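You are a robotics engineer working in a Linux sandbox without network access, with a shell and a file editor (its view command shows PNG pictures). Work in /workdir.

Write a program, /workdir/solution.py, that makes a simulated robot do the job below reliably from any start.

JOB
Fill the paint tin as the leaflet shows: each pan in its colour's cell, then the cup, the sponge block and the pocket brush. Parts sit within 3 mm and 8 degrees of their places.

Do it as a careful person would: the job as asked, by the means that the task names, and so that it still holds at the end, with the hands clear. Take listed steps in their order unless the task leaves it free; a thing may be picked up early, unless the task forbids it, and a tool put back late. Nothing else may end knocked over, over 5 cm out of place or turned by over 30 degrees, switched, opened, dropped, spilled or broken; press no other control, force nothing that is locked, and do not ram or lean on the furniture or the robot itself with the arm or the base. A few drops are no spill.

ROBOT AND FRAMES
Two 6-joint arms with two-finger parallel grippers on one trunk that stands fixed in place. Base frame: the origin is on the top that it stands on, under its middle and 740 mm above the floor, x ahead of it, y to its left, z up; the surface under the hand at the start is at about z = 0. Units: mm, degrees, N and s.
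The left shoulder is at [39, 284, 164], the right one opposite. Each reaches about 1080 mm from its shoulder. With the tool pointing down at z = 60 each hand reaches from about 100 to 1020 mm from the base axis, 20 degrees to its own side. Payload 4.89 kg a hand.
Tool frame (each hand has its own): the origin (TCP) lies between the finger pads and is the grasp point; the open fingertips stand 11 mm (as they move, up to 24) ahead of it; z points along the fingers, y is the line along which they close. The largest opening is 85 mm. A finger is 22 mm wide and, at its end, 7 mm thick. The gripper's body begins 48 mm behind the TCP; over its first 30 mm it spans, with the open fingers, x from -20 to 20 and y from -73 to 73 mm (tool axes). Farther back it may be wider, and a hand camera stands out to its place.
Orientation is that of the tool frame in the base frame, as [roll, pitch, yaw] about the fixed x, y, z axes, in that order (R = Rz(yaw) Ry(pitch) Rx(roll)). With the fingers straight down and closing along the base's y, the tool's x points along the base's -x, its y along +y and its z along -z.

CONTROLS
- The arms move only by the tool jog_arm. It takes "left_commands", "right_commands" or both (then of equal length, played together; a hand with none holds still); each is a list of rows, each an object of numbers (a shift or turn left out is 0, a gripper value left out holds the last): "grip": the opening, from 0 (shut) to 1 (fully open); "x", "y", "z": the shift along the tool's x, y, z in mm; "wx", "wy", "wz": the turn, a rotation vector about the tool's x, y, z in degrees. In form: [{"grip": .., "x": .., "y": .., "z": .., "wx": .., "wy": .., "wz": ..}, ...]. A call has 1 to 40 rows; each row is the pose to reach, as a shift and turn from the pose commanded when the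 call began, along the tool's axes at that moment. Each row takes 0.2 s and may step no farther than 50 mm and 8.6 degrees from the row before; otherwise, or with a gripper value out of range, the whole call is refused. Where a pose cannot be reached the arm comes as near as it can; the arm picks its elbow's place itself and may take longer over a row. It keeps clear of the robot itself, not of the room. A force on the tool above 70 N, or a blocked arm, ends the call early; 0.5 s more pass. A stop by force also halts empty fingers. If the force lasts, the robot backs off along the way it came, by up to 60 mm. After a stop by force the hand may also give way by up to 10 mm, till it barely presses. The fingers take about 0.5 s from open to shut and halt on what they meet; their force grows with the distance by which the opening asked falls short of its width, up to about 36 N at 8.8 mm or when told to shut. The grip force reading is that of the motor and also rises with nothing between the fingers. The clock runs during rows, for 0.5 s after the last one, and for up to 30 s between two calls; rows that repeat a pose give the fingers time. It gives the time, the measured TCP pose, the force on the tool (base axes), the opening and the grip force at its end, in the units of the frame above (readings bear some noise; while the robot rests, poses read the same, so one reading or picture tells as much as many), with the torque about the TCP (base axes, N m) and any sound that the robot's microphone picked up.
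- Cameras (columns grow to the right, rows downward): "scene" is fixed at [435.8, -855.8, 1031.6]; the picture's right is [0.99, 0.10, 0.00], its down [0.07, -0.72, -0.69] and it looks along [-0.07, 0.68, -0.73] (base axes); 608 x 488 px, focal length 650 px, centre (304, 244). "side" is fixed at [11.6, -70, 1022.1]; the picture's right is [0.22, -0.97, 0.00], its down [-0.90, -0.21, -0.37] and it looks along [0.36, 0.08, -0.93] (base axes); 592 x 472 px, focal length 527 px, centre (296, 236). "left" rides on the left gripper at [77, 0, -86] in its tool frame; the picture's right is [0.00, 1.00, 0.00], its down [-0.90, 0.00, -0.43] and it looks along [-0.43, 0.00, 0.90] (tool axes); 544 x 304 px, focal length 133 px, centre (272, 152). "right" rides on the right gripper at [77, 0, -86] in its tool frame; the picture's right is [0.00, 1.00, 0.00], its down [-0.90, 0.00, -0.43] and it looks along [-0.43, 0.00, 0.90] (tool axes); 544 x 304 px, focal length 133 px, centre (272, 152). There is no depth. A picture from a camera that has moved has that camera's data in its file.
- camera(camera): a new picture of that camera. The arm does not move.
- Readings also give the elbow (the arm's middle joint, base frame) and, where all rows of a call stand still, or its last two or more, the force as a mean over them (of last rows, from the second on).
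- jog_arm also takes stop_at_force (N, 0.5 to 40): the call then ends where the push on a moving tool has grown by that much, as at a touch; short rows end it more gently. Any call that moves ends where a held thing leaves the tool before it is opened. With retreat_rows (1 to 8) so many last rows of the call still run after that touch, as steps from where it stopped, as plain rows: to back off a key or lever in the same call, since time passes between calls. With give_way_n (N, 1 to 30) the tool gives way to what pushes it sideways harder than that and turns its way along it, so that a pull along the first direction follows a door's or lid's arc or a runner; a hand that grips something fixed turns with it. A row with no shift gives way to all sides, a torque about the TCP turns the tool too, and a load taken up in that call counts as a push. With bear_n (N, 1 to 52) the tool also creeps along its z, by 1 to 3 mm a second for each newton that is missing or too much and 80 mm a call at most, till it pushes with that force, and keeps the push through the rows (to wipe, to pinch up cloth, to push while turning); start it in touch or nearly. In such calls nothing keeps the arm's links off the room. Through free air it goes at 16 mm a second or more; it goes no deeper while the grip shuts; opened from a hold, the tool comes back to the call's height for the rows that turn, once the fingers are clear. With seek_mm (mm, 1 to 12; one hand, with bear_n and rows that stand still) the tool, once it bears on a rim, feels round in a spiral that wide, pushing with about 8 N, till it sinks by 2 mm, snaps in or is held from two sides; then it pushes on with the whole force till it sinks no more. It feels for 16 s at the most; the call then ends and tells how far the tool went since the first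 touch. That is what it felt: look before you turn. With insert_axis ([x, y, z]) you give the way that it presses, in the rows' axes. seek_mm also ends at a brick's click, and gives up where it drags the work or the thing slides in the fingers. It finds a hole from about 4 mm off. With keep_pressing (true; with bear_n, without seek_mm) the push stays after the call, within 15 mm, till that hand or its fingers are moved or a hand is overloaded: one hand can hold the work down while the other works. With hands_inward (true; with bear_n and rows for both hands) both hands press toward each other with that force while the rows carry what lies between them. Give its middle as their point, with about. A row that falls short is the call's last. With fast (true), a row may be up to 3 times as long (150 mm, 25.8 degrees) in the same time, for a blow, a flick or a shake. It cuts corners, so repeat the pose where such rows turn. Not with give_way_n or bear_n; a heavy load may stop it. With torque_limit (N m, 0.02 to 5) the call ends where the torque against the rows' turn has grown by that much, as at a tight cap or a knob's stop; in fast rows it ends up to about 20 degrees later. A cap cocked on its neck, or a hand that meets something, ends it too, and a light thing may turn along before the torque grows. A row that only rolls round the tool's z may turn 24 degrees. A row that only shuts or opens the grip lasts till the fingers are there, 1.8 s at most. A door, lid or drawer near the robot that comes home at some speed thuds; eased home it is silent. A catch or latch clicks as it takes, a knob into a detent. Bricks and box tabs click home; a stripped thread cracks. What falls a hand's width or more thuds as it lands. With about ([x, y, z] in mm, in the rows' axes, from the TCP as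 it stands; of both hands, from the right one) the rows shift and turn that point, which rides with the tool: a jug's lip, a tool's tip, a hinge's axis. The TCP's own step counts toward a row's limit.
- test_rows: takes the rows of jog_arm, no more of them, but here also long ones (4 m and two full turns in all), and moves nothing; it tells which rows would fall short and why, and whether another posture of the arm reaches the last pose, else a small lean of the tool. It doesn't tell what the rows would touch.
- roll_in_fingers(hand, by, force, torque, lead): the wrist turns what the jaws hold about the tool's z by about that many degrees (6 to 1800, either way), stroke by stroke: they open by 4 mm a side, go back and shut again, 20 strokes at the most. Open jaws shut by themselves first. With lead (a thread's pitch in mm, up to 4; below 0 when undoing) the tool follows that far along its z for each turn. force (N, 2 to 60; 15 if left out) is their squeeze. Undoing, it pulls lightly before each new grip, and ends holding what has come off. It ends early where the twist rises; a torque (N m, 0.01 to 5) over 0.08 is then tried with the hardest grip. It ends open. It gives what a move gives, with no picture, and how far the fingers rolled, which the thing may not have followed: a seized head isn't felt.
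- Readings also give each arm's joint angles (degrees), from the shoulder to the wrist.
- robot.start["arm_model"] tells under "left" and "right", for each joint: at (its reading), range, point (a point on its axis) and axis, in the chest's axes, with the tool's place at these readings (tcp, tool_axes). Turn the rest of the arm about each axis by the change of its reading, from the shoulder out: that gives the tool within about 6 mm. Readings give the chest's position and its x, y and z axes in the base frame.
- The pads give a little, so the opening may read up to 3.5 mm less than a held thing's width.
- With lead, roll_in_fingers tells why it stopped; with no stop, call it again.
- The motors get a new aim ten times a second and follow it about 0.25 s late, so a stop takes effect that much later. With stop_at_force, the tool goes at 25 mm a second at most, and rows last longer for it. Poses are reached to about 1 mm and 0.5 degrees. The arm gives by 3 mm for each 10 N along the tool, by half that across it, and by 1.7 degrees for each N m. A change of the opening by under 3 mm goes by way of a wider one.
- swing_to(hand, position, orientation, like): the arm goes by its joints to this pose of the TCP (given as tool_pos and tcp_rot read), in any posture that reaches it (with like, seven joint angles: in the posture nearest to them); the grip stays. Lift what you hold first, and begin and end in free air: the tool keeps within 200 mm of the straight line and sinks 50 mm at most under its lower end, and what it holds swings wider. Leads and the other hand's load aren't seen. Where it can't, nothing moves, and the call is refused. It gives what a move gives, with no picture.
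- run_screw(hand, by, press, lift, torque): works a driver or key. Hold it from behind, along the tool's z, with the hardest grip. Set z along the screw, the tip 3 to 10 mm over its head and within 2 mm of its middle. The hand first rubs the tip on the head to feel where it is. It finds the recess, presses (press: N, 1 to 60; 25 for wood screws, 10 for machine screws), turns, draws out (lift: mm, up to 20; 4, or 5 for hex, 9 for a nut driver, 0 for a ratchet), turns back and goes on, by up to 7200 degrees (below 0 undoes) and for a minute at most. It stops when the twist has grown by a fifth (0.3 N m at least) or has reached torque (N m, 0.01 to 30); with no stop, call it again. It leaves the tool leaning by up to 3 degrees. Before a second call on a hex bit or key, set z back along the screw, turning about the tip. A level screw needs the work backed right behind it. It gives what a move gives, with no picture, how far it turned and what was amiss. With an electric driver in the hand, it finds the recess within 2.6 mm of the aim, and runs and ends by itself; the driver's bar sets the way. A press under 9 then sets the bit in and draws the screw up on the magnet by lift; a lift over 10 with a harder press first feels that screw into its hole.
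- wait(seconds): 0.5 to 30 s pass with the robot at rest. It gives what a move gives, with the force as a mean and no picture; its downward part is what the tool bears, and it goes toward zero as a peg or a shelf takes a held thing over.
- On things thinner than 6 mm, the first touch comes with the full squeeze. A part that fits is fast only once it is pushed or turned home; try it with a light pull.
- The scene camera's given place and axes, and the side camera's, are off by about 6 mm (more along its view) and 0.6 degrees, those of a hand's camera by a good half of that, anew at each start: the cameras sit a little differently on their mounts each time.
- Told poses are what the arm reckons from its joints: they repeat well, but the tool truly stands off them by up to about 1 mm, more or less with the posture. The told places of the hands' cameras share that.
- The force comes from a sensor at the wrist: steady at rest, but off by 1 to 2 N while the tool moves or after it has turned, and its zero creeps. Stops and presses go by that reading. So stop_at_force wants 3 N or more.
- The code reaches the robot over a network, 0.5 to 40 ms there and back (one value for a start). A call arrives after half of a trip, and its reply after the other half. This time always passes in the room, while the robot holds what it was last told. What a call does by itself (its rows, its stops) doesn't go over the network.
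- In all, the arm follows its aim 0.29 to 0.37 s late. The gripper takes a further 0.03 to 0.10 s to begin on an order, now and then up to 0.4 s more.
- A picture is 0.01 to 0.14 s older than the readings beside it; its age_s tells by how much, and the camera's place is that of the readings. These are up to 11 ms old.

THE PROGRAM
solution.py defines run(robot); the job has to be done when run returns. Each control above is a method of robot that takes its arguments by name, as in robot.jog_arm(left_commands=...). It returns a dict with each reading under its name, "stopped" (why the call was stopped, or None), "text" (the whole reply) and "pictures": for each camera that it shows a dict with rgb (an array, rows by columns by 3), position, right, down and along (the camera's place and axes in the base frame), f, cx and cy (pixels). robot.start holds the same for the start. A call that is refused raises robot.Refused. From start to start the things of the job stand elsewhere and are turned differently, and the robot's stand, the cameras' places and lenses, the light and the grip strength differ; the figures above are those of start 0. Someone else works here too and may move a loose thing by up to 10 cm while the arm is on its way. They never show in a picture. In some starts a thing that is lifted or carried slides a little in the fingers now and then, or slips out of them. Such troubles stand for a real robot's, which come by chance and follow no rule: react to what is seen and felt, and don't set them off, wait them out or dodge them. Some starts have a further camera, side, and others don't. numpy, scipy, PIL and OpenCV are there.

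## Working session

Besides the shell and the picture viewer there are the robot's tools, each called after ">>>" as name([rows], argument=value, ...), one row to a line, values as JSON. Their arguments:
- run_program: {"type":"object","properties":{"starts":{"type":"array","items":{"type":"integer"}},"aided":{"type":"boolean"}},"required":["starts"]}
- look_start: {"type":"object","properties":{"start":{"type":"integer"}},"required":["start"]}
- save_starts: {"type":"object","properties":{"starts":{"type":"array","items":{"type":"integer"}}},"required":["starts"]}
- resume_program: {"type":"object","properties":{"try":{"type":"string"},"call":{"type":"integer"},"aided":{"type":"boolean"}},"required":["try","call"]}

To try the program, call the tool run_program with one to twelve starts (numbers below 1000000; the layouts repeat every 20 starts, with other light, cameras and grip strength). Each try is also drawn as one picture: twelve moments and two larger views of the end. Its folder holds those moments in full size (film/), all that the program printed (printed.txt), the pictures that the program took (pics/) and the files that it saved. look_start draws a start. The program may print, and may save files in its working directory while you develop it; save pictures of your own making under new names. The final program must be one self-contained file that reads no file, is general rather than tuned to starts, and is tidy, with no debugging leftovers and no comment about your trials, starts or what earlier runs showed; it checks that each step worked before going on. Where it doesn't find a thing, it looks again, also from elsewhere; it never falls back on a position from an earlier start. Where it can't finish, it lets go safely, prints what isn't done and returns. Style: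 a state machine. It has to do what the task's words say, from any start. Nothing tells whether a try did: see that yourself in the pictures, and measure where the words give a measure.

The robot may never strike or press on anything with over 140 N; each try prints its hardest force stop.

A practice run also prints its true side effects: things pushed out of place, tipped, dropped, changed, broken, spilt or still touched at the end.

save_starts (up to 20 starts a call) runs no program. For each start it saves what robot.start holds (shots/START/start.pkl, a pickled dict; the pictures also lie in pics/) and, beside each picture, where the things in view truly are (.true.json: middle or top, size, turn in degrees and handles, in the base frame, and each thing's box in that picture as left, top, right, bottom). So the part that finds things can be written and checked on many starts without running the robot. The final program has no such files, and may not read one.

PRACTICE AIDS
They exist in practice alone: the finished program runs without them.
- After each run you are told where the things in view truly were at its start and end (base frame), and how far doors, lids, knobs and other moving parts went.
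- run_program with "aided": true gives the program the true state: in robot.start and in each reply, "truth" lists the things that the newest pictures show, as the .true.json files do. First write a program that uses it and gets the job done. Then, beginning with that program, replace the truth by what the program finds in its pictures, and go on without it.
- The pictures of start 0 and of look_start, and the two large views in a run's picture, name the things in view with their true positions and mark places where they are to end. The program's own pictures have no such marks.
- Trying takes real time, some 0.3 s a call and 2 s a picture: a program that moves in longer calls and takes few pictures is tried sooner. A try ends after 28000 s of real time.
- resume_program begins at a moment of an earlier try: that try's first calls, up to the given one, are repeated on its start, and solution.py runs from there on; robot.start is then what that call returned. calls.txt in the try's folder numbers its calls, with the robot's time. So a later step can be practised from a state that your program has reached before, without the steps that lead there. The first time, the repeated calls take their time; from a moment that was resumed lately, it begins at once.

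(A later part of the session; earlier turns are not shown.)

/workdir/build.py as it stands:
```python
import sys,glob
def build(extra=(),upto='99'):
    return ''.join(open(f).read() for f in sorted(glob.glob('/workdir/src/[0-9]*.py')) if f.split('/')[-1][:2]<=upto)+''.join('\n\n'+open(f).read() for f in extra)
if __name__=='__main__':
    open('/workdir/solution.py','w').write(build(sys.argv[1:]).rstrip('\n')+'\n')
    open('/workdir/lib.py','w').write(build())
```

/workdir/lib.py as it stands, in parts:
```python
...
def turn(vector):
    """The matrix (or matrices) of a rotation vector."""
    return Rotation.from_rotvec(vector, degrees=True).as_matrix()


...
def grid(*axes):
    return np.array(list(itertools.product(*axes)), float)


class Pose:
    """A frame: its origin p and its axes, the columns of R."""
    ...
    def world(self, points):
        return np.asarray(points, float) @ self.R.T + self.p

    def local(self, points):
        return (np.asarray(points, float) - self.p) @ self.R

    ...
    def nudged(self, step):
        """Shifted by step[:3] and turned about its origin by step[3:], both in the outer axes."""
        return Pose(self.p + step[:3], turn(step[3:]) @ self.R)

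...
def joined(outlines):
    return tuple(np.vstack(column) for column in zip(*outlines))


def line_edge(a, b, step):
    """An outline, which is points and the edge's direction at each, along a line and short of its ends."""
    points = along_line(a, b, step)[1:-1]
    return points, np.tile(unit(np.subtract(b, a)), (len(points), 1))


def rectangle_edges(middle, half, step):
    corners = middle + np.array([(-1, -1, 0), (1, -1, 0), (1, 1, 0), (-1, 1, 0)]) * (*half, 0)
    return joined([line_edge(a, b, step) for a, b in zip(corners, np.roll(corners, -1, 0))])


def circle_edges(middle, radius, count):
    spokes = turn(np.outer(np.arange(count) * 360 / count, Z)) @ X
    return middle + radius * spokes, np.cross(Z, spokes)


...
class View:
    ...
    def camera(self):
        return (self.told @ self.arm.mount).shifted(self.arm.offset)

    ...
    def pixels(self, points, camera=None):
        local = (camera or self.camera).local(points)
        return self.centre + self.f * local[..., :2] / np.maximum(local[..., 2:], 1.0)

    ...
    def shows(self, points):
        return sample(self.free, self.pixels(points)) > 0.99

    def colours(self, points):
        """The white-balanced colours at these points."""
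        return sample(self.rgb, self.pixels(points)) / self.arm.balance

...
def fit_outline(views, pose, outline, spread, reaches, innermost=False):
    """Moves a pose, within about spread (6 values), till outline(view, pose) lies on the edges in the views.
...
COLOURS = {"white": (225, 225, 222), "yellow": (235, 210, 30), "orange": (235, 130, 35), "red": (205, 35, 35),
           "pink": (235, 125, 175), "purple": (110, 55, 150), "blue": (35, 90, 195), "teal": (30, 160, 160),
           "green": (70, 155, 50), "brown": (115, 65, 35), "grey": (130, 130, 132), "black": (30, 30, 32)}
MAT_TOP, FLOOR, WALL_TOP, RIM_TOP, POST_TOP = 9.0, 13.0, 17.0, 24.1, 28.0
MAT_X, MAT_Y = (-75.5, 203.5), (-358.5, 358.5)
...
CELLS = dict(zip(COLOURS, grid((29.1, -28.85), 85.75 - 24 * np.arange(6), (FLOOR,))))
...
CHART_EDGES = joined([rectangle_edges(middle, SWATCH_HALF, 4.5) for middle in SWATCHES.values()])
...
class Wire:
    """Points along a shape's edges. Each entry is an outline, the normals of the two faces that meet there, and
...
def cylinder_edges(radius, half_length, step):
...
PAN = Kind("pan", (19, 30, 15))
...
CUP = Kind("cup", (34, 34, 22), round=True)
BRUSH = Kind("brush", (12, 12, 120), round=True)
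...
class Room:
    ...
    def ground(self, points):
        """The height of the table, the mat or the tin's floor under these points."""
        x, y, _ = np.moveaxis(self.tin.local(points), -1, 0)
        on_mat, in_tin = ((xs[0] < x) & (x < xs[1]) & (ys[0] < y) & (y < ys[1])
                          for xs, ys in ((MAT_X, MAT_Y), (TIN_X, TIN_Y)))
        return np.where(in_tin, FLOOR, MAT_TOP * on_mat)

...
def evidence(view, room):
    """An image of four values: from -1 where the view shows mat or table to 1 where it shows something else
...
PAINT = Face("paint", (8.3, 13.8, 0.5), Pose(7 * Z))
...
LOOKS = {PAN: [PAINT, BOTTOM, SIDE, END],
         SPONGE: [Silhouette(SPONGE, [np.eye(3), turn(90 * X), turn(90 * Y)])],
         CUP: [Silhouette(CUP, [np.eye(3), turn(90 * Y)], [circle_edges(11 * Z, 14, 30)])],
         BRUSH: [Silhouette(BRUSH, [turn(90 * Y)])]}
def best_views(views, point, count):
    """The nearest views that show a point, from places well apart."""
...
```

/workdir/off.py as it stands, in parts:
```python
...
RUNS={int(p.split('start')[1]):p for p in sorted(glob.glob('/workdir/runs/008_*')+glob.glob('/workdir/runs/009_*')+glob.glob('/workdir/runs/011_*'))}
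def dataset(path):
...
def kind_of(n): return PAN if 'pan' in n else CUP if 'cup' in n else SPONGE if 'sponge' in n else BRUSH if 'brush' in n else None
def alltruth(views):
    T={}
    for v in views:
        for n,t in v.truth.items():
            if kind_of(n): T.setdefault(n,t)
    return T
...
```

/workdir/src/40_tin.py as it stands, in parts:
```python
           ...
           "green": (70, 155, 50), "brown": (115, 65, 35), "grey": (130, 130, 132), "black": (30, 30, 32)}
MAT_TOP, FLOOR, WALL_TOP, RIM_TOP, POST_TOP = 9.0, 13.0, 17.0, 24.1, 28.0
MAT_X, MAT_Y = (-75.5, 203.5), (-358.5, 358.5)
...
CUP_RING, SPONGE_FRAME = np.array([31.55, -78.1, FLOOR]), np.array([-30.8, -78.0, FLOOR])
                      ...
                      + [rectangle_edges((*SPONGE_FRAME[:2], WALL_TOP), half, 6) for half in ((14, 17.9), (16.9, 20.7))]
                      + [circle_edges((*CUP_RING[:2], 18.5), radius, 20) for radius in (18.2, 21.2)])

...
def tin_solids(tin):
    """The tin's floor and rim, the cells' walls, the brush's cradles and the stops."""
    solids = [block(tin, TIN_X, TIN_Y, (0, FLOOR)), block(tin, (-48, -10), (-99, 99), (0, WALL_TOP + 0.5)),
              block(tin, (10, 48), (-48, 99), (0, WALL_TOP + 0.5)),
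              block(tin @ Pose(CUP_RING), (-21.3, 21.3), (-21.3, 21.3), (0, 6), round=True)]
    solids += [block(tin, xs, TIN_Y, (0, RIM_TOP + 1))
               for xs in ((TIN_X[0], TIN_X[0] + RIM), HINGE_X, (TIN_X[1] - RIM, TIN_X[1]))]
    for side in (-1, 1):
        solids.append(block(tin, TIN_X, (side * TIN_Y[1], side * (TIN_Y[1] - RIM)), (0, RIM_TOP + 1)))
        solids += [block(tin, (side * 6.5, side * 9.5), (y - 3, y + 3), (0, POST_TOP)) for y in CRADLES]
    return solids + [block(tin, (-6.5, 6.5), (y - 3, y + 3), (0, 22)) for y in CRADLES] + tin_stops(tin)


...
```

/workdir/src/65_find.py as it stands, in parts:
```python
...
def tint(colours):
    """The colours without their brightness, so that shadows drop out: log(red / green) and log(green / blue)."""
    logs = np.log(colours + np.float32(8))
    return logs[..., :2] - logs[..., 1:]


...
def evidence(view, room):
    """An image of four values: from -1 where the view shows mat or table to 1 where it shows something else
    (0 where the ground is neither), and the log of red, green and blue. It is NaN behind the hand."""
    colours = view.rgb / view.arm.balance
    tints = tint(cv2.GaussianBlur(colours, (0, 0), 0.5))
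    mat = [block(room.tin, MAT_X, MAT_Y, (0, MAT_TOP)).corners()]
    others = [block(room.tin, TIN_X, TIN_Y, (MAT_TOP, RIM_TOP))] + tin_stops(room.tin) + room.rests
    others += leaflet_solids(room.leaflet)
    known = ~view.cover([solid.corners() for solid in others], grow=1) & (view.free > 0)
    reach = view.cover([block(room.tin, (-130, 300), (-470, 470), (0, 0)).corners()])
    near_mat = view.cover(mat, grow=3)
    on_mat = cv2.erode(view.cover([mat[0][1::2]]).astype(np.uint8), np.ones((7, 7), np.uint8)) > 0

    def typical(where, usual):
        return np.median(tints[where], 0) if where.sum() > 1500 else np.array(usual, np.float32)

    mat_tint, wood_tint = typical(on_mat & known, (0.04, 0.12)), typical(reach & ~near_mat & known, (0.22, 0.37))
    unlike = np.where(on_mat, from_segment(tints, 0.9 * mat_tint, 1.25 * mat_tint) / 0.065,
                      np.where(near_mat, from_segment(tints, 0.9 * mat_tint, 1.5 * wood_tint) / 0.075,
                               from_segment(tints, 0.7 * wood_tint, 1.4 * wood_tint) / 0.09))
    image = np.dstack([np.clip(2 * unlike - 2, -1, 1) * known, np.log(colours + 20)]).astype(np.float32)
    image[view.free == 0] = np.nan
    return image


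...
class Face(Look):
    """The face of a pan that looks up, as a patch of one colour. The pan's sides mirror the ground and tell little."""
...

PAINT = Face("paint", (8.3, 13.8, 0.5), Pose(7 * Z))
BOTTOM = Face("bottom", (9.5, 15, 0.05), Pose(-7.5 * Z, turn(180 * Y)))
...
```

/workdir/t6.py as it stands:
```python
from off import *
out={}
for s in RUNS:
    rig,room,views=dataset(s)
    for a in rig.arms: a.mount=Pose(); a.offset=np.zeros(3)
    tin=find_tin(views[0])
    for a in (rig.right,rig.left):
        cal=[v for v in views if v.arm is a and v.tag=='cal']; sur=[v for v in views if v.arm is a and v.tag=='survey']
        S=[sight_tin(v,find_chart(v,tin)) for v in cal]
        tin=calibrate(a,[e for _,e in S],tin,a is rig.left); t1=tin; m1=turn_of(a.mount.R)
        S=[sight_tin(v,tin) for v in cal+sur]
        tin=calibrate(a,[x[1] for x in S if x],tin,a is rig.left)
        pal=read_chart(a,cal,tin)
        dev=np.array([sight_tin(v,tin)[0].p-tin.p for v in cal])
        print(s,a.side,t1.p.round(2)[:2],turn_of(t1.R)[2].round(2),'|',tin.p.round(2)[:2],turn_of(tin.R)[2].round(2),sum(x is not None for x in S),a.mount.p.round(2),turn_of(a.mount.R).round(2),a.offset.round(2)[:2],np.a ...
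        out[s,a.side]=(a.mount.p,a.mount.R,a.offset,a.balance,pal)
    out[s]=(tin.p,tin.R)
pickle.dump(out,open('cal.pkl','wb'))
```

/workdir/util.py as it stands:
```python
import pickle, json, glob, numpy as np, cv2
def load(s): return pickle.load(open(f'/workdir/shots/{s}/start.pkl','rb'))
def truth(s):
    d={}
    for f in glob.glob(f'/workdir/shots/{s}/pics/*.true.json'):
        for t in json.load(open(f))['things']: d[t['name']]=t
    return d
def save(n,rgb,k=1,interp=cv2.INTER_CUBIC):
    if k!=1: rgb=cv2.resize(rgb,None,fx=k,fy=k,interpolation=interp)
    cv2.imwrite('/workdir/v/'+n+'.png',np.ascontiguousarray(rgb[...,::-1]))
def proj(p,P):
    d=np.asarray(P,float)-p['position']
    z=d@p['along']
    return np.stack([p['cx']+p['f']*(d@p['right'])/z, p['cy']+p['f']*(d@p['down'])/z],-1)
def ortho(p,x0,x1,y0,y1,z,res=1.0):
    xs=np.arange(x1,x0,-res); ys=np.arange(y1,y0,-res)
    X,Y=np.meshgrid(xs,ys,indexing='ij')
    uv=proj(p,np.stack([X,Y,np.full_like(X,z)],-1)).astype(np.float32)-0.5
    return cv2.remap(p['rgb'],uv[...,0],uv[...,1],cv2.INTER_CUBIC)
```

View /workdir/v/a.png

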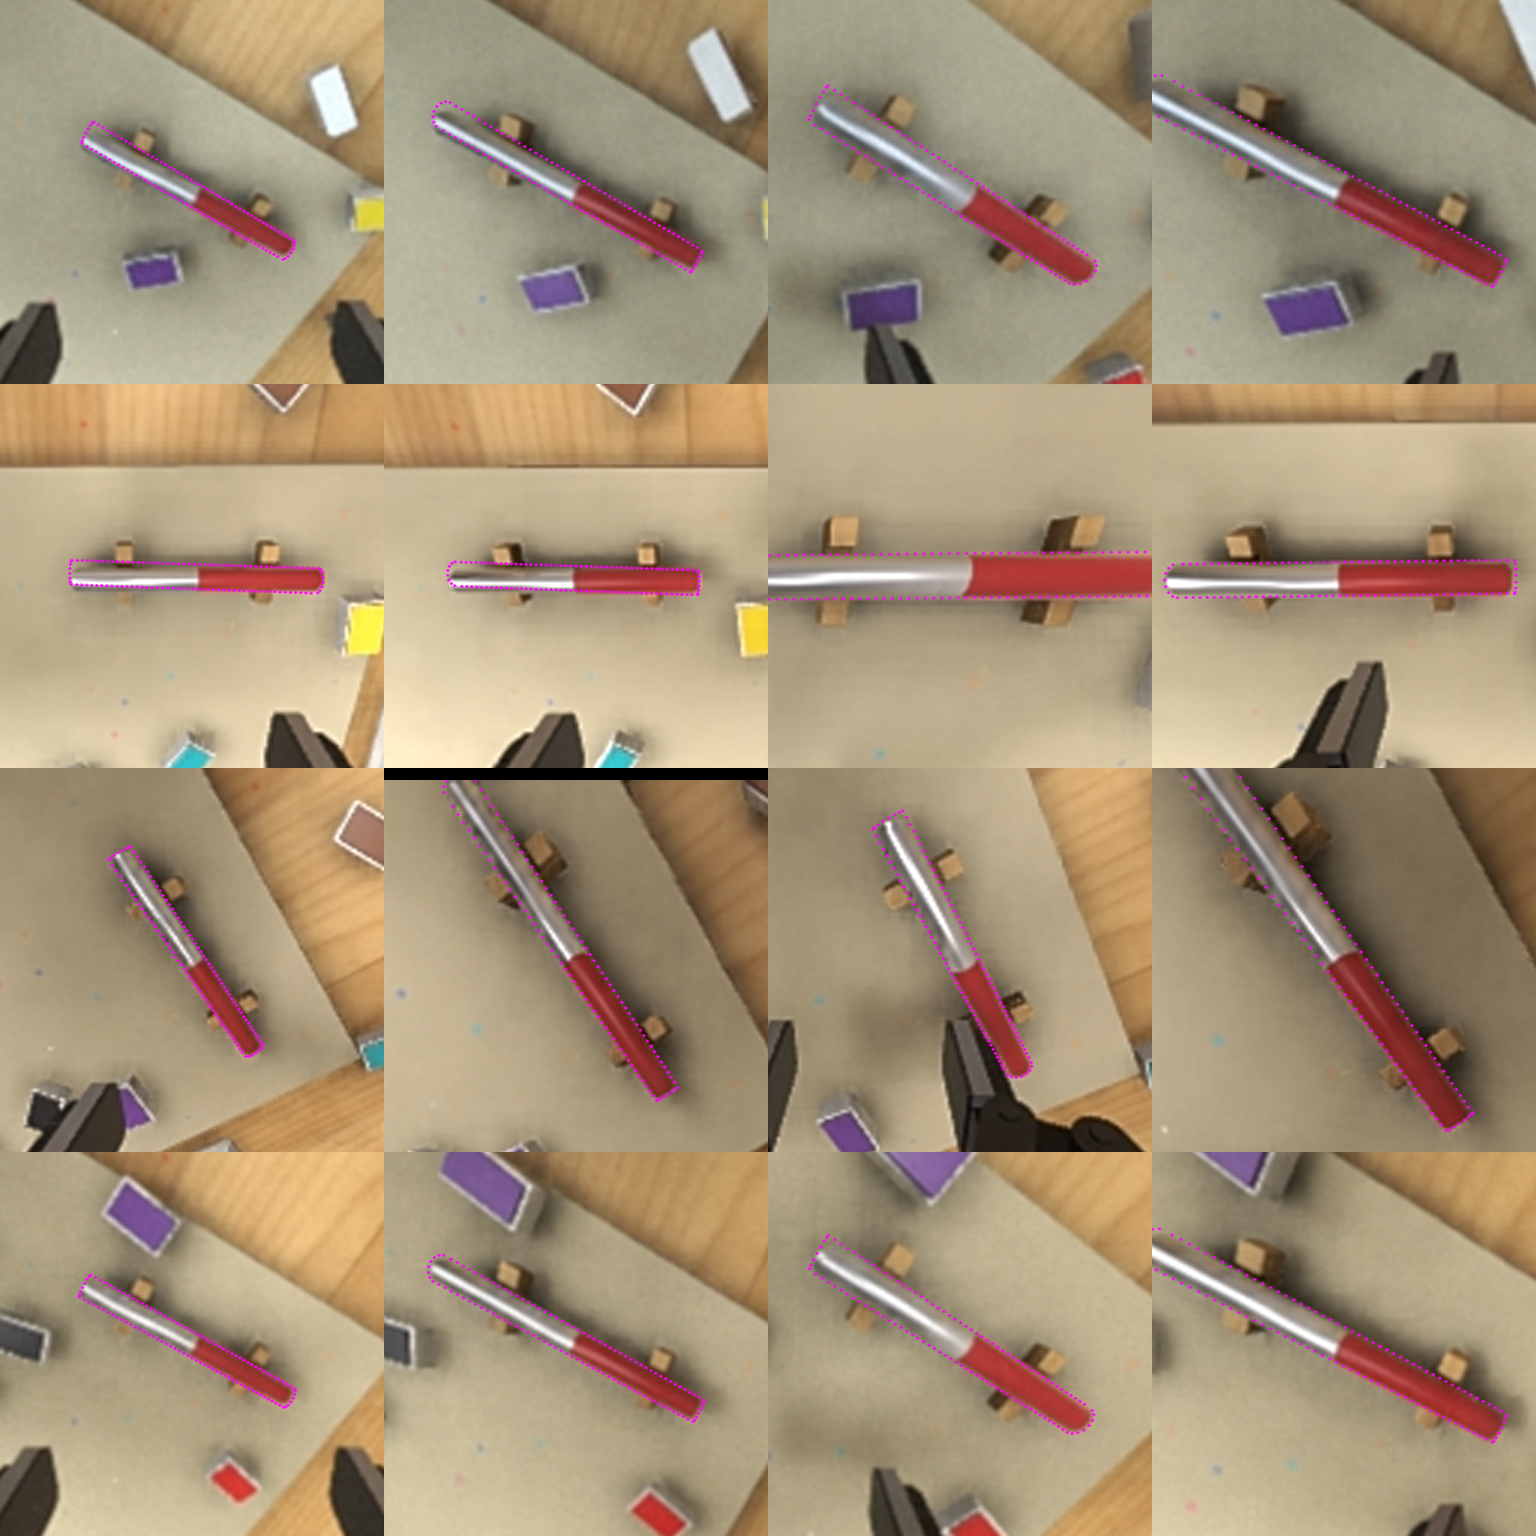

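```bash
cd /workdir && cat > t12.py <<'E'
from off import *
from scipy.optimize import least_squares
# red handle: scan profiles in 3D
rows=[]
for s in RUNS:
    rig,room,views=dataset(s); T=alltruth(views); c=np.array(T['pocket brush']['centre'])
    vs=[v for v in views if 'pocket' in v.tag]+best_views([v for v in views if v.tag=='survey'],c,3)
    c0=room.tin.world((99,309,23))
    def wire(r,h): return Wire(cylinder_edges(r,h,2.5))
    pose=Pose(c+(30,0,0),turn(90*Y)); r,h=5.6,29.5
    for it in range(5):
        w=wire(r,h); pose,E=fit_outline(vs,pose,w.outline,(3,3,3,5,5,5),(2,1.5))
        def f(x):
            p=pose.nudged(x[:6]); out=[]
            for e in E:
                pts=e.points*np.array([x[6]/r,x[6]/r,x[7]/h]); pts=pts*np.c_[1+x[8]*pts[:,2]/h,1+x[8]*pts[:,2]/h,np.ones(len(pts))]
                out.append(((e.view.pixels(p.world(pts))-e.pixels)*e.normals).sum(1))
            return np.r_[np.concatenate(out),x[3]*0.1]
        x=least_squares(f,np.r_[np.zeros(6),r,h,0],loss='cauchy',f_scale=0.3).x
        pose=pose.nudged(x[:6]); r,h=x[6:8]
    print(s,room.tin.local(pose.p).round(2),pose.R[:,2].round(3),x[6:].round(2),'truth',room.tin.local(c).round(1))
E
python3 t12.py
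cat > t13.py <<'E'
from off import *
from scipy.optimize import least_squares
R=[]
for s in RUNS:
    rig,room,views=dataset(s); T=alltruth(views)
    for v in views: v.evidence=evidence(v,room)
    for n,t in T.items():
        if 'pan' not in n or t['tilt']>1: continue
        c=np.array(t['centre']); g=room.ground(c)
        for tag,vs in (('s',best_views([v for v in views if v.tag=='survey' and n in v.truth and v.truth[n]['centre']==t['centre']],c,4)),('c',[v for v in views if n in v.tag and n in v.truth and v.truth[n]['centre']==t['centre']])):
            if len(vs)<2: continue
            pose=Pose((*c[:2],g+14.5),turn(t['yaw']*Z))
            pose,E=fit_outline(vs,pose,PAINT.wire.outline,(3,3,3,.01,.01,5),(2.5,2,1.5,1.5),True)
            def f(x):
                p=pose.nudged(np.r_[x[:3],0,0,x[3]]); 
                return np.concatenate([((e.view.pixels(p.world(e.points*(x[4]/8.3,x[5]/13.8,1)))-e.pixels)*e.normals).sum(1) for e in E])
            x=least_squares(f,np.r_[np.zeros(4),8.3,13.8],loss='cauchy',f_scale=0.3).x
            R.append((tag,n.split()[0],pose.p[2]+x[2]-g-14.5,x[4],x[5]))
for tag in 'sc':
    for col in COLOURS:
        a=np.array([r[2:] for r in R if r[0]==tag and r[1]==col])
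        if len(a): print(tag,col,len(a),np.median(a,0).round(2),a.std(0).round(2))
E
python3 t13.py
```

```text
0 [129.59 308.83  22.17] [ 1.    -0.    -0.018] [ 5.38 29.5   0.01] truth [ 99.8 307.9  23. ]
1 [129.04 308.65  22.51] [ 1.    -0.001 -0.003] [ 5.48 29.4  -0.01] truth [ 98.4 308.9  23. ]
10 [129.39 308.59  22.28] [ 1.     0.003 -0.008] [ 5.33 29.28 -0.01] truth [ 99.4 309.4  23. ]
12 [129.43 309.12  22.15] [ 1.     0.006 -0.015] [ 5.62 29.54  0.01] truth [ 99.7 307.7  23. ]
13 [128.72 308.93  22.65] [ 1.    -0.001 -0.007] [ 5.31 29.12 -0.02] truth [ 99.1 309.6  23. ]
14 [128.7  309.13  21.19] [ 1.    -0.    -0.001] [ 6.06 29.67 -0.01] truth [ 98.3 308.2  23. ]
4 [128.98 308.89  22.12] [ 1.     0.001 -0.003] [ 5.34 29.52 -0.01] truth [ 99.  308.4  23. ]
5 [128.85 308.52  22.63] [ 1.     0.001 -0.003] [ 5.31 29.41 -0.02] truth [ 99.9 309.4  23. ]
7 [129.52 308.52  22.33] [ 1.     0.003 -0.003] [ 5.32 29.25 -0.01] truth [100.2 308.5  23. ]
8 [129.19 308.8   22.18] [ 1.     0.002 -0.001] [ 5.38 29.42 -0.02] truth [100.3 308.5  23. ]
s white 7 [-0.29  8.41 14.13] [0.78 0.47 0.34]
s yellow 8 [-0.26  8.16 13.59] [0.76 0.27 0.41]
s orange 7 [-1.17  7.98 13.62] [0.36 0.16 0.16]
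s red 8 [-1.2   8.03 13.55] [0.44 0.27 0.28]
s pink 9 [-0.53  7.97 13.58] [0.49 0.13 0.23]
s purple 9 [-1.17  8.04 13.7 ] [0.35 0.18 0.2 ]
s blue 6 [-1.33  8.23 13.58] [0.43 0.13 0.12]
s teal 9 [-1.17  8.08 13.54] [0.3  0.17 0.28]
s green 8 [-1.41  8.15 13.64] [0.43 0.11 0.25]
s brown 9 [-1.14  8.01 13.53] [0.39 0.29 0.26]
s grey 6 [-1.04  8.27 13.76] [0.53 0.33 0.12]
s black 9 [-0.98  8.17 13.59] [0.5  0.32 0.24]
c white 7 [ 0.06  8.28 13.67] [0.29 0.09 0.16]
c yellow 10 [ 0.09  8.25 13.63] [0.47 0.14 0.13]
c red 8 [-1.43  8.25 13.71] [0.38 0.1  0.11]
c purple 7 [-1.31  8.38 13.74] [0.43 0.11 0.14]
c grey 5 [-0.24  8.07 13.73] [0.46 0.11 0.21]
```

```bash
cd /workdir && cat > t13.py <<'E'
from off import *
from scipy.optimize import least_squares
R=[]
for s in RUNS:
    rig,room,views=dataset(s); T=alltruth(views)
    for n,t in T.items():
        k=kind_of(n)
        if k in (PAN,BRUSH) or t['tilt']>1: continue
        c=np.array(t['centre']); g=room.ground(c)
        for tag,vs in (('s',best_views([v for v in views if v.tag=='survey' and n in v.truth and v.truth[n]['centre']==t['centre']],c,4)),('c',[v for v in views if n in v.tag and n in v.truth and v.truth[n]['centre']==t['centre']])):
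            if len(vs)<2: continue
            pose=Pose((*c[:2],g+k.half[2]),turn(t['yaw']*Z))
            pose,E=fit_outline(vs,pose,LOOKS[k][0].wire.outline,(3,3,3,.01,.01,5),(2.5,2,1.5,1.5))
            def f(x):
                p=pose.nudged(np.r_[x[:3],0,0,0]); 
                return np.concatenate([((e.view.pixels(p.world(e.points*x[3:]/k.half))-e.pixels)*e.normals).sum(1) for e in E])
            x=least_squares(f,np.r_[np.zeros(3),k.half],loss='cauchy',f_scale=0.3).x
            R.append((tag,k.name,pose.p[2]-g-k.half[2],pose.p[2]+x[2]-g-x[5],pose.p[2]+x[2]-g+x[5],*x[3:5]))
for tag in 'sc':
    for col in ('cup','sponge block'):
        a=np.array([r[2:] for r in R if r[0]==tag and r[1]==col])
        if len(a): print(tag,col,len(a),np.median(a,0).round(2),a.std(0).round(2))
# heights of tin features given the calibration, by free fit
for s in list(RUNS)[:10]:
    rig,room,views=dataset(s); vs=[v for v in views if v.tag in('cal','survey')]; out=[]
    cells=joined([rectangle_edges((*m[:2], WALL_TOP), (15.6, 10.3), 7) for m in CELLS.values()])
    mat=joined([line_edge((x,y0,9),(x,y1,9),6) for x in MAT_X for y0,y1 in((-350,-130),(130,350))]+[line_edge((-70,y,9),(200,y,9),6) for y in MAT_Y])
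    def matout(v,p):
        e=p.local(v.camera.p); ok=((mat[0][:,0]==MAT_X[0])&(e[0]>MAT_X[0]))|((mat[0][:,0]==MAT_X[1])&(e[0]<MAT_X[1]))|((np.abs(mat[0][:,1])==MAT_Y[1])&(abs(e[1])<MAT_Y[1]))
        return mat[0][ok],mat[1][ok]
    for o in (lambda *_:CHART_EDGES,lambda *_:cells,matout):
        p,E=fit_outline(vs,room.tin,o,(3,3,3,.01,.01,.5),(2,1.5,1.2)); out.append(room.tin.local(p.p).round(2))
    print(s,*out,[a.mount.p.round(1) for a in rig.arms])
E
python3 t13.py; ls runs/00[3-7]*/; grep -n "pan" runs/006_start1/printed.txt | head
```

```text
s cup 9 [-0.84  0.97 20.99 17.01 17.01] [0.38 0.65 0.39 0.09 0.16]
s sponge block 7 [-1.62  0.12 16.1  16.66 12.58] [0.41 0.48 0.18 0.05 0.05]
c cup 6 [-0.71  0.81 21.19 17.04 16.96] [0.2  0.23 0.2  0.04 0.05]
c sponge block 2 [-1.65 -0.58 16.23 16.66 12.64] [0.11 0.12 0.26 0.07 0.02]
0 [-0.03  0.12  0.02] [ 0.07 -0.02  0.07] [ 0.15  0.36 -0.66] [array([-0. , -0.5, -3. ]), array([-2.9,  1.7, -4.4])]
1 [-0.02  0.07 -0.02] [-0.05  0.01 -0.19] [ 0.07 -0.34 -0.77] [array([ 2.6, -4.7,  5.5]), array([-0.6, -3.9,  1.8])]
10 [ 0.03  0.11 -0.03] [ 0.01  0.03 -0.06] [ 0.07 -0.11 -0.69] [array([-2.2, -0.7,  2.6]), array([ 0.1, -3.3,  4.1])]
12 [-0.02 -0.01  0.03] [-0.16  0.04 -0.19] [ 0.13 -0.03 -0.7 ] [array([-0.9,  2. ,  6.1]), array([1.7, 1.3, 3.3])]
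13 [ 0.03  0.17 -0.11] [ 0.12 -0.01 -0.02] [-0.13  0.4  -0.54] [array([ 2.6,  2.6, -3.7]), array([-1.3, -1.2,  1.5])]
14 [-0.    0.18 -0.12] [0.1  0.01 0.14] [-0.    0.11 -0.61] [array([-3.2,  1.3,  2.2]), array([1.3, 2.6, 1.4])]
4 [-0.03  0.18 -0.13] [0.14 0.01 0.11] [ 0.01 -0.73 -0.82] [array([ 4. , -0.3, -5.5]), array([-1.2,  0.1,  0.6])]
5 [ 0.03  0.17 -0.04] [ 0.1  -0.01 -0.02] [ 0.02 -0.12 -0.7 ] [array([ 1.5,  1.5, -2.6]), array([1.7, 2.7, 2.4])]
7 [ 0.04  0.03 -0.05] [ 0.15 -0.02  0.06] [ 0.25  0.07 -0.64] [array([-0.7,  1. ,  1.5]), array([ 2.1, -2.7,  2.6])]
8 [ 0.    0.04 -0.05] [ 0.03  0.06 -0.11] [ 0.15 -0.35 -0.87] [array([ 2.6, -4. , -0.8]), array([0.4, 0.2, 1.2])]
runs/003_start1/:
calls.txt
film
film.png
log.pkl
pics
printed.txt
solution.py

runs/004_start1/:
calls.txt
film
film.png
log.pkl
pics
printed.txt
solution.py

runs/005_start1/:
calls.txt
film
film.png
pics
printed.txt
solution.py

runs/006_start1/:
calls.txt
film
film.png
log.pkl
pics
printed.txt
solution.py

runs/007_start0/:
calls.txt
film
film.png
log.pkl
pics
printed.txt
solution.py
28:{'stopped': None, 'text': "right hand would fall short: row 1 (row 1: the arm would meet the robot's body; short by 78.0 mm and 19.0 degrees; no clear posture reaches the last pose from here; it does with the tool turned by [-30.0, 0.0, 0.0] degrees about the base axes)", 'right hand would fall short': "row 1 (row 1: the arm would meet the robot's body; short by 78.0 mm and 19.0 degrees; no clear posture reaches the last pose from here; it does with the tool turned by [-30.0, 0.0, 0.0] degrees about the base axes)", 'truth': [{'name': 'white paint pan', 'centre': [268.0, -170.0, 17.0], 'size': [19.0, 30.0, 15.0], 'yaw': -120.0, 'tilt': 0, 'foot_top_z': [9.0, 24.0]}, {'name': 'yellow paint pan', 'centre': [479.0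, 282.0, 17.0], 'size': [19.0, 30.0, 15.0], 'yaw': -174.0, 'tilt': 0, 'foot_top_z': [9.0, 24.0]}, {'name': 'orange paint pan', 'centre': [193.0, -161.0, 10.0], 'size': [19.0, 30.0, 15.0], 'yaw': 10.0, 'tilt': 90, 'foot_top_z': [0.0, 19.0]}, {'name': 'red paint pan', 'centre': [359.0, 140.0, 17.0], 'size': [19.0, 30.0, 15.0], 'yaw': -8.0, 'tilt': 0, 'foot_top_z': [9.0, 24.0]}, {'name': 'pink paint pan', 'centre': [491.0, -358.0, 17.0], 'size': [19.0, 30.0, 15.0], 'yaw': -24.0, 'tilt': 0, 'foot_top_z': [9.0, 24.0]}, {'name': 'purple paint pan', 'centre': [531.0, 277.0, 8.0], 'size': [19.0, 30.0, 15.0], 'yaw': -126.0, 'tilt': 0, 'foot_top_z': [0.0, 15.0]}, {'name': 'blue paint pan', 'centre': [431.0, -198.0, 17.0], 'size': [19.0, 30.0, 15.0], 'yaw': -2.0, 'tilt': 0, 'foot_top_z': [9.0, 24.0]}, {'name': 'teal paint pan', 'centre': [393.0, 189.0, 17.0], 'size': [19.0, 30.0, 15.0], 'yaw': -32.0, 'tilt': 0, 'foot_top_z': [9.0, 24.0]}, {'name': 'green paint pan', 'centre': [239.0, -241.0, 17.0], 'size': [19.0, 30.0, 15.0], 'yaw': 12.0, 'tilt': 0, 'foot_top_z': [9.0, 24.0]}, {'name': 'brown paint pan', 'centre': [426.0, 399.0, 8.0], 'size': [19.0, 30.0, 15.0], 'yaw': 143.0, 'tilt': 0, 'foot_top_z': [0.0, 15.0]}, {'name': 'grey paint pan', 'centre': [493.0, -238.0, 17.0], 'size': [19.0, 30.0, 15.0], 'yaw': -38.0, 'tilt': 0, 'foot_top_z': [9.0, 24.0]}, {'name': 'black paint pan', 'centre': [317.0, 165.0, 17.0], 'size': [19.0, 30.0, 15.0], 'yaw': -63.0, 'tilt': 0, 'foot_top_z': [9.0, 24.0]}, {'name': 'small water cup', 'centre': [350.0, -301.0, 20.0], 'size': [34.0, 34.0, 22.0], 'yaw': -21.0, 'tilt': 0, 'foot_top_z': [9.0, 31.0]}, {'name': 'sponge block', 'centre': [338.0, -194.0, 18.0], 'size': [34.0, 26.0, 18.0], 'yaw': 120.0, 'tilt': 0, 'foot_top_z': [9.0, 27.0]}, {'name': 'pocket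 brush', 'centre': [390.0, 309.0, 23.0], 'size': [12.0, 12.0, 120.0], 'yaw': 90.0, 'tilt': 90, 'foot_top_z': [16.0, 30.0]}, {'name': 'paint tin', 'centre': [291.0, 0.0, 19.0], 'size': [216.0, 126.0, 19.0], 'yaw': -90.0, 'tilt': 0, 'foot_top_z': [9.0, 28.0]}], 'pictures': {}}
29:{'stopped': None, 'text': 'every row is in reach', 'every row is in reach': '', 'truth': [{'name': 'white paint pan', 'centre': [268.0, -170.0, 17.0], 'size': [19.0, 30.0, 15.0], 'yaw': -120.0, 'tilt': 0, 'foot_top_z': [9.0, 24.0]}, {'name': 'yellow paint pan', 'centre': [479.0, 282.0, 17.0], 'size': [19.0, 30.0, 15.0], 'yaw': -174.0, 'tilt': 0, 'foot_top_z': [9.0, 24.0]}, {'name': 'orange paint pan', 'centre': [193.0, -161.0, 10.0], 'size': [19.0, 30.0, 15.0], 'yaw': 10.0, 'tilt': 90, 'foot_top_z': [0.0, 19.0]}, {'name': 'red paint pan', 'centre': [359.0, 140.0, 17.0], 'size': [19.0, 30.0, 15.0], 'yaw': -8.0, 'tilt': 0, 'foot_top_z': [9.0, 24.0]}, {'name': 'pink paint pan', 'centre': [491.0, -358.0, 17.0], 'size': [19.0, 30.0, 15.0], 'yaw': -24.0, 'tilt': 0, 'foot_top_z': [9.0, 24.0]}, {'name': 'purple paint pan', 'centre': [531.0, 277.0, 8.0], 'size': [19.0, 30.0, 15.0], 'yaw': -126.0, 'tilt': 0, 'foot_top_z': [0.0, 15.0]}, {'name': 'blue paint pan', 'centre': [431.0, -198.0, 17.0], 'size': [19.0, 30.0, 15.0], 'yaw': -2.0, 'tilt': 0, 'foot_top_z': [9.0, 24.0]}, {'name': 'teal paint pan', 'centre': [393.0, 189.0, 17.0], 'size': [19.0, 30.0, 15.0], 'yaw': -32.0, 'tilt': 0, 'foot_top_z': [9.0, 24.0]}, {'name': 'green paint pan', 'centre': [239.0, -241.0, 17.0], 'size': [19.0, 30.0, 15.0], 'yaw': 12.0, 'tilt': 0, 'foot_top_z': [9.0, 24.0]}, {'name': 'brown paint pan', 'centre': [426.0, 399.0, 8.0], 'size': [19.0, 30.0, 15.0], 'yaw': 143.0, 'tilt': 0, 'foot_top_z': [0.0, 15.0]}, {'name': 'grey paint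 pan', 'centre': [493.0, -238.0, 17.0], 'size': [19.0, 30.0, 15.0], 'yaw': -38.0, 'tilt': 0, 'foot_top_z': [9.0, 24.0]}, {'name': 'black paint pan', 'centre': [317.0, 165.0, 17.0], 'size': [19.0, 30.0, 15.0], 'yaw': -63.0, 'tilt': 0, 'foot_top_z': [9.0, 24.0]}, {'name': 'small water cup', 'centre': [350.0, -301.0, 20.0], 'size': [34.0, 34.0, 22.0], 'yaw': -21.0, 'tilt': 0, 'foot_top_z': [9.0, 31.0]}, {'name': 'sponge block', 'centre': [338.0, -194.0, 18.0], 'size': [34.0, 26.0, 18.0], 'yaw': 120.0, 'tilt': 0, 'foot_top_z': [9.0, 27.0]}, {'name': 'pocket brush', 'centre': [390.0, 309.0, 23.0], 'size': [12.0, 12.0, 120.0], 'yaw': 90.0, 'tilt': 90, 'foot_top_z': [16.0, 30.0]}, {'name': 'paint tin', 'centre': [291.0, 0.0, 19.0], 'size': [216.0, 126.0, 19.0], 'yaw': -90.0, 'tilt': 0, 'foot_top_z': [9.0, 28.0]}], 'pictures': {}}
```

```bash
cd /workdir && python3 - <<'E'
import re
p='src/40_tin.py'; s=open(p).read()
s=s.replace("MAT_TOP, FLOOR, WALL_TOP, RIM_TOP, POST_TOP = 9.0, 13.0, 17.0, 24.1, 28.0","MAT_TOP, FLOOR, WALL_TOP, RING_TOP, RIM_TOP, POST_TOP = 9.0, 13.75, 17.75, 19.25, 24.85, 28.0")
s=s.replace("circle_edges((*CUP_RING[:2], 18.5), radius, 20)","circle_edges((*CUP_RING[:2], RING_TOP), radius, 20)")
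s=s.replace("(0, WALL_TOP + 0.5)","(0, WALL_TOP)").replace("(0, 6), round=True","(0, RING_TOP - FLOOR), round=True").replace("RIM_TOP + 1)","RIM_TOP)")
open(p,'w').write(s)
p='src/65_find.py'; s=open(p).read()
s=s.replace('PAINT = Face("paint", (8.3, 13.8, 0.5), Pose(7 * Z))','PAINT = Face("paint", (8.2, 13.65, 0.5), Pose(6.8 * Z))')
open(p,'w').write(s)
E
python3 build.py && python3 t6.py | cut -c1-150 | head -6
cat > t13.py <<'E'
from off import *
R={};PAL={}
for s in RUNS:
    rig,room,views=dataset(s); T=alltruth(views)
    for a in rig.arms:
        for n,c in a.palette.items(): PAL.setdefault(n,[]).append(c)
    for n,t in T.items():
        k=kind_of(n)
        if t['tilt']>1 and k is not BRUSH: continue
        c=np.array(t['centre']); g=room.ground(c)
        for tag,vs in (('s',best_views([v for v in views if v.tag=='survey' and n in v.truth and v.truth[n]['centre']==t['centre']],c,4)),('c',[v for v in views if n in v.tag and n in v.truth and v.truth[n]['centre']==t['centre']])):
            if len(vs)<2: continue
            if k is BRUSH: pts=c+grid((15,25,50),(0,),(3,))
            elif k is CUP: pts=circle_edges(c+10.5*Z,15.5,12)[0]
            else: pts=Pose((*c[:2],g+2*k.half[2]),turn(t['yaw']*Z)).world(grid((-4,0,4),(-7,0,7),(0,)))
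            cs=np.array([np.median(v.colours(pts),0) for v in vs])
            R.setdefault(n.split()[0],[]).append(cs[cs.min(1).argmin()])
for n,a in R.items():
    a=np.array(a); t=tint(a); print(n.ljust(7),len(a),np.median(a,0).round(),'tint',np.median(t,0).round(2),t.std(0).round(2),'max',np.percentile(a.max(1),(0,50,100)).round(),'| swatch',(np.median(PAL[n],0)*225).round() if n in PAL else '')
E
python3 t13.py
```

```text
0 right [290.63  50.97] 0.09 | [290.64  50.97] 0.07 6 [-2.91  2.07 -5.07] [ 0.39  0.13 -0.25] [0. 0.] [0.23 0.15 0.31] [1.04 1.01 0.94]
0 left [290.64  50.97] 0.07 | [290.64  50.97] 0.07 9 [-0.04 -0.15 -3.67] [-0.21 -0.03  0.34] [-0.48  1.58] [0.08 0.2  0.29] [0.98 1.02 1.  ]
1 right [291.49  -0.19] 0.16 | [291.44   0.1 ] -0.02 6 [-0.56 -3.56  1.07] [-0.2  -0.21 -0.12] [0. 0.] [0.11 0.09 0.32] [1.06 1.01 0.93]
1 left [291.44   0.1 ] -0.02 | [291.44   0.1 ] -0.02 10 [ 2.66 -4.44  4.86] [-0.09 -0.16  0.26] [ 1.59 -0.43] [0.08 0.23 0.34] [1.05 1.01 0.94]
10 right [291.15  49.35] 0.18 | [291.17  49.42] 0.1 6 [ 0.12 -3.01  3.42] [-0.07 -0.21  0.46] [0. 0.] [0.16 0.23 0.4 ] [1.05 1.01 0.95]
10 left [291.17  49.42] 0.1 | [291.17  49.42] 0.1 9 [-2.2  -0.38  1.91] [ 0.04 -0.25  0.34] [ 0.84 -0.98] [0.32 0.41 0.23] [1.06 1.   0.94]
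yellow  18 [203. 181.  46.] tint [0.11 1.26] [0.01 0.1 ] max [146. 203. 242.] | swatch [215. 194.  33.]
pink    9 [213. 115. 174.] tint [ 0.65 -0.39] [0.1  0.04] max [129. 213. 241.] | swatch [227. 108. 171.]
purple  16 [ 99.  62. 137.] tint [ 0.4  -0.69] [0.04 0.06] max [ 93. 137. 161.] | swatch [102.  57. 150.]
blue    6 [ 56. 102. 191.] tint [-0.54 -0.6 ] [0.04 0.01] max [146. 191. 222.] | swatch [ 44. 100. 197.]
teal    9 [ 50. 154. 169.] tint [-1.07 -0.09] [0.1  0.01] max [143. 169. 212.] | swatch [ 31. 154. 169.]
green   8 [ 73. 142.  59.] tint [-0.61  0.8 ] [0.02 0.04] max [110. 142. 173.] | swatch [ 70. 145.  55.]
small   15 [139. 159. 174.] tint [-0.12 -0.08] [0.02 0.01] max [127. 174. 203.] | swatch 
sponge  9 [198. 169.  85.] tint [0.15 0.64] [0.01 0.01] max [175. 198. 215.] | swatch 
pocket  20 [150.  49.  49.] tint [1.01 0.01] [0.04 0.01] max [119. 150. 186.] | swatch 
white   14 [187. 189. 193.] tint [-0.01 -0.02] [0.01 0.02] max [155. 193. 260.] | swatch [218. 219. 221.]
red     16 [188.  52.  49.] tint [1.23 0.04] [0.13 0.03] max [140. 188. 235.] | swatch [195.  34.  32.]
brown   9 [124.  83.  59.] tint [0.39 0.31] [0.01 0.03] max [ 92. 124. 137.] | swatch [113.  68.  41.]
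grey    11 [125. 130. 138.] tint [-0.03 -0.06] [0.01 0.01] max [102. 138. 157.] | swatch [133. 138. 147.]
black   9 [45. 43. 44.] tint [ 0.03 -0.04] [0.01 0.02] max [38. 46. 64.] | swatch [34. 33. 37.]
orange  7 [208. 115.  50.] tint [0.56 0.75] [0.02 0.03] max [155. 208. 227.] | swatch [221. 122.  42.]
```

```bash
cd /workdir && cat > t13.py <<'E'
from off import *
R={}
for s in RUNS:
    rig,room,views=dataset(s); T=alltruth(views)
    for n,t in T.items():
        k=kind_of(n)
        if n.split()[0] not in ('white','grey','black','brown','orange') and t['tilt']<60 or k is not PAN: continue
        c=np.array(t['centre']); g=room.ground(c)
        for tag,vs in (('s',best_views([v for v in views if v.tag=='survey' and n in v.truth and v.truth[n]['centre']==t['centre']],c,4)),('c',[v for v in views if n in v.tag and n in v.truth and v.truth[n]['centre']==t['centre']])):
            if len(vs)<2: continue
            pts=c+(0,0,9.5 if t['tilt']==90 else 7)+grid((-2,0,2),(-2,0,2),(0,))
            ring=circle_edges(c,38,24)[0]; ring[:,2]=room.ground(ring)
            cs=np.array([np.median(v.colours(pts),0) for v in vs]); gs=np.array([np.percentile(v.colours(ring[v.shows(ring)]).max(1),60) for v in vs])
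            r=cs.max(1)/gs
            R.setdefault(n.split()[0] if t['tilt']<60 else 'blank',[]).append((r.min(),np.median(r),cs.max(1).min(),np.median(gs),g,t['tilt']))
for n,a in R.items():
    a=np.array(a); print(n,len(a),np.percentile(a[:,:4],(0,50,100),axis=0).T.round(2).tolist())
for n in ('white','grey','blank'): print(n,np.array(R[n])[:,[0,1,4,5]].round(2).tolist())
E
python3 t13.py
```

```text
white 16 [[1.07, 1.19, 1.44], [1.21, 1.28, 1.48], [155.13, 193.43, 261.47], [123.04, 176.08, 224.66]]
blank 20 [[0.97, 1.23, 1.3], [1.18, 1.28, 1.35], [155.37, 201.19, 259.62], [143.2, 169.83, 222.96]]
grey 17 [[0.69, 0.8, 0.89], [0.7, 0.85, 0.91], [101.98, 138.93, 175.26], [146.56, 185.87, 218.7]]
black 11 [[0.24, 0.28, 0.37], [0.3, 0.36, 0.5], [37.02, 48.49, 70.05], [157.68, 172.13, 210.51]]
brown 9 [[0.63, 0.64, 0.72], [0.65, 0.68, 0.77], [92.18, 114.28, 136.06], [158.15, 176.1, 215.95]]
orange 9 [[1.09, 1.16, 1.25], [1.16, 1.2, 1.27], [157.8, 203.17, 222.37], [157.77, 187.84, 192.52]]
white [[1.23, 1.25, 0.0, 19.0], [1.18, 1.21, 0.0, 19.0], [1.17, 1.21, 9.0, 0.0], [1.07, 1.28, 9.0, 0.0], [1.27, 1.33, 0.0, 0.0], [1.28, 1.35, 0.0, 0.0], [1.14, 1.23, 9.0, 0.0], [1.1, 1.28, 9.0, 0.0], [1.21, 1.26, 9.0, 0.0], [1.07, 1.28, 9.0, 0.0], [1.25, 1.27, 9.0, 0.0], [1.12, 1.27, 9.0, 0.0], [1.44, 1.48, 9.0, 0.0], [1.2, 1.34, 9.0, 0.0], [1.28, 1.34, 9.0, 0.0], [1.13, 1.39, 9.0, 0.0]]
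grey [[0.82, 0.88, 0.0, 34.0], [0.89, 0.9, 0.0, 34.0], [0.81, 0.85, 9.0, 0.0], [0.77, 0.84, 9.0, 0.0], [0.8, 0.84, 9.0, 0.0], [0.76, 0.82, 9.0, 0.0], [0.88, 0.91, 0.0, 27.0], [0.8, 0.91, 0.0, 27.0], [0.75, 0.77, 0.0, 24.0], [0.69, 0.7, 0.0, 24.0], [0.82, 0.9, 9.0, 0.0], [0.85, 0.86, 9.0, 0.0], [0.77, 0.83, 9.0, 0.0], [0.84, 0.86, 9.0, 0.0], [0.79, 0.83, 0.0, 0.0], [0.72, 0.81, 0.0, 0.0], [0.81, 0.86, 9.0, 0.0]]
blank [[1.25, 1.27, 0.0, 90.0], [1.09, 1.27, 0.0, 90.0], [1.24, 1.28, 0.0, 90.0], [1.25, 1.31, 0.0, 90.0], [1.18, 1.2, 0.0, 90.0], [1.11, 1.21, 0.0, 90.0], [1.24, 1.28, 0.0, 90.0], [1.27, 1.32, 0.0, 90.0], [1.25, 1.28, 0.0, 90.0], [1.26, 1.3, 0.0, 90.0], [1.25, 1.29, 0.0, 90.0], [1.18, 1.23, 0.0, 90.0], [1.3, 1.35, 0.0, 90.0], [1.01, 1.34, 0.0, 90.0], [1.27, 1.31, 0.0, 90.0], [1.14, 1.18, 0.0, 90.0], [1.23, 1.3, 0.0, 180.0], [1.2, 1.32, 0.0, 180.0], [1.21, 1.27, 0.0, 90.0], [0.97, 1.25, 0.0, 90.0]]
```

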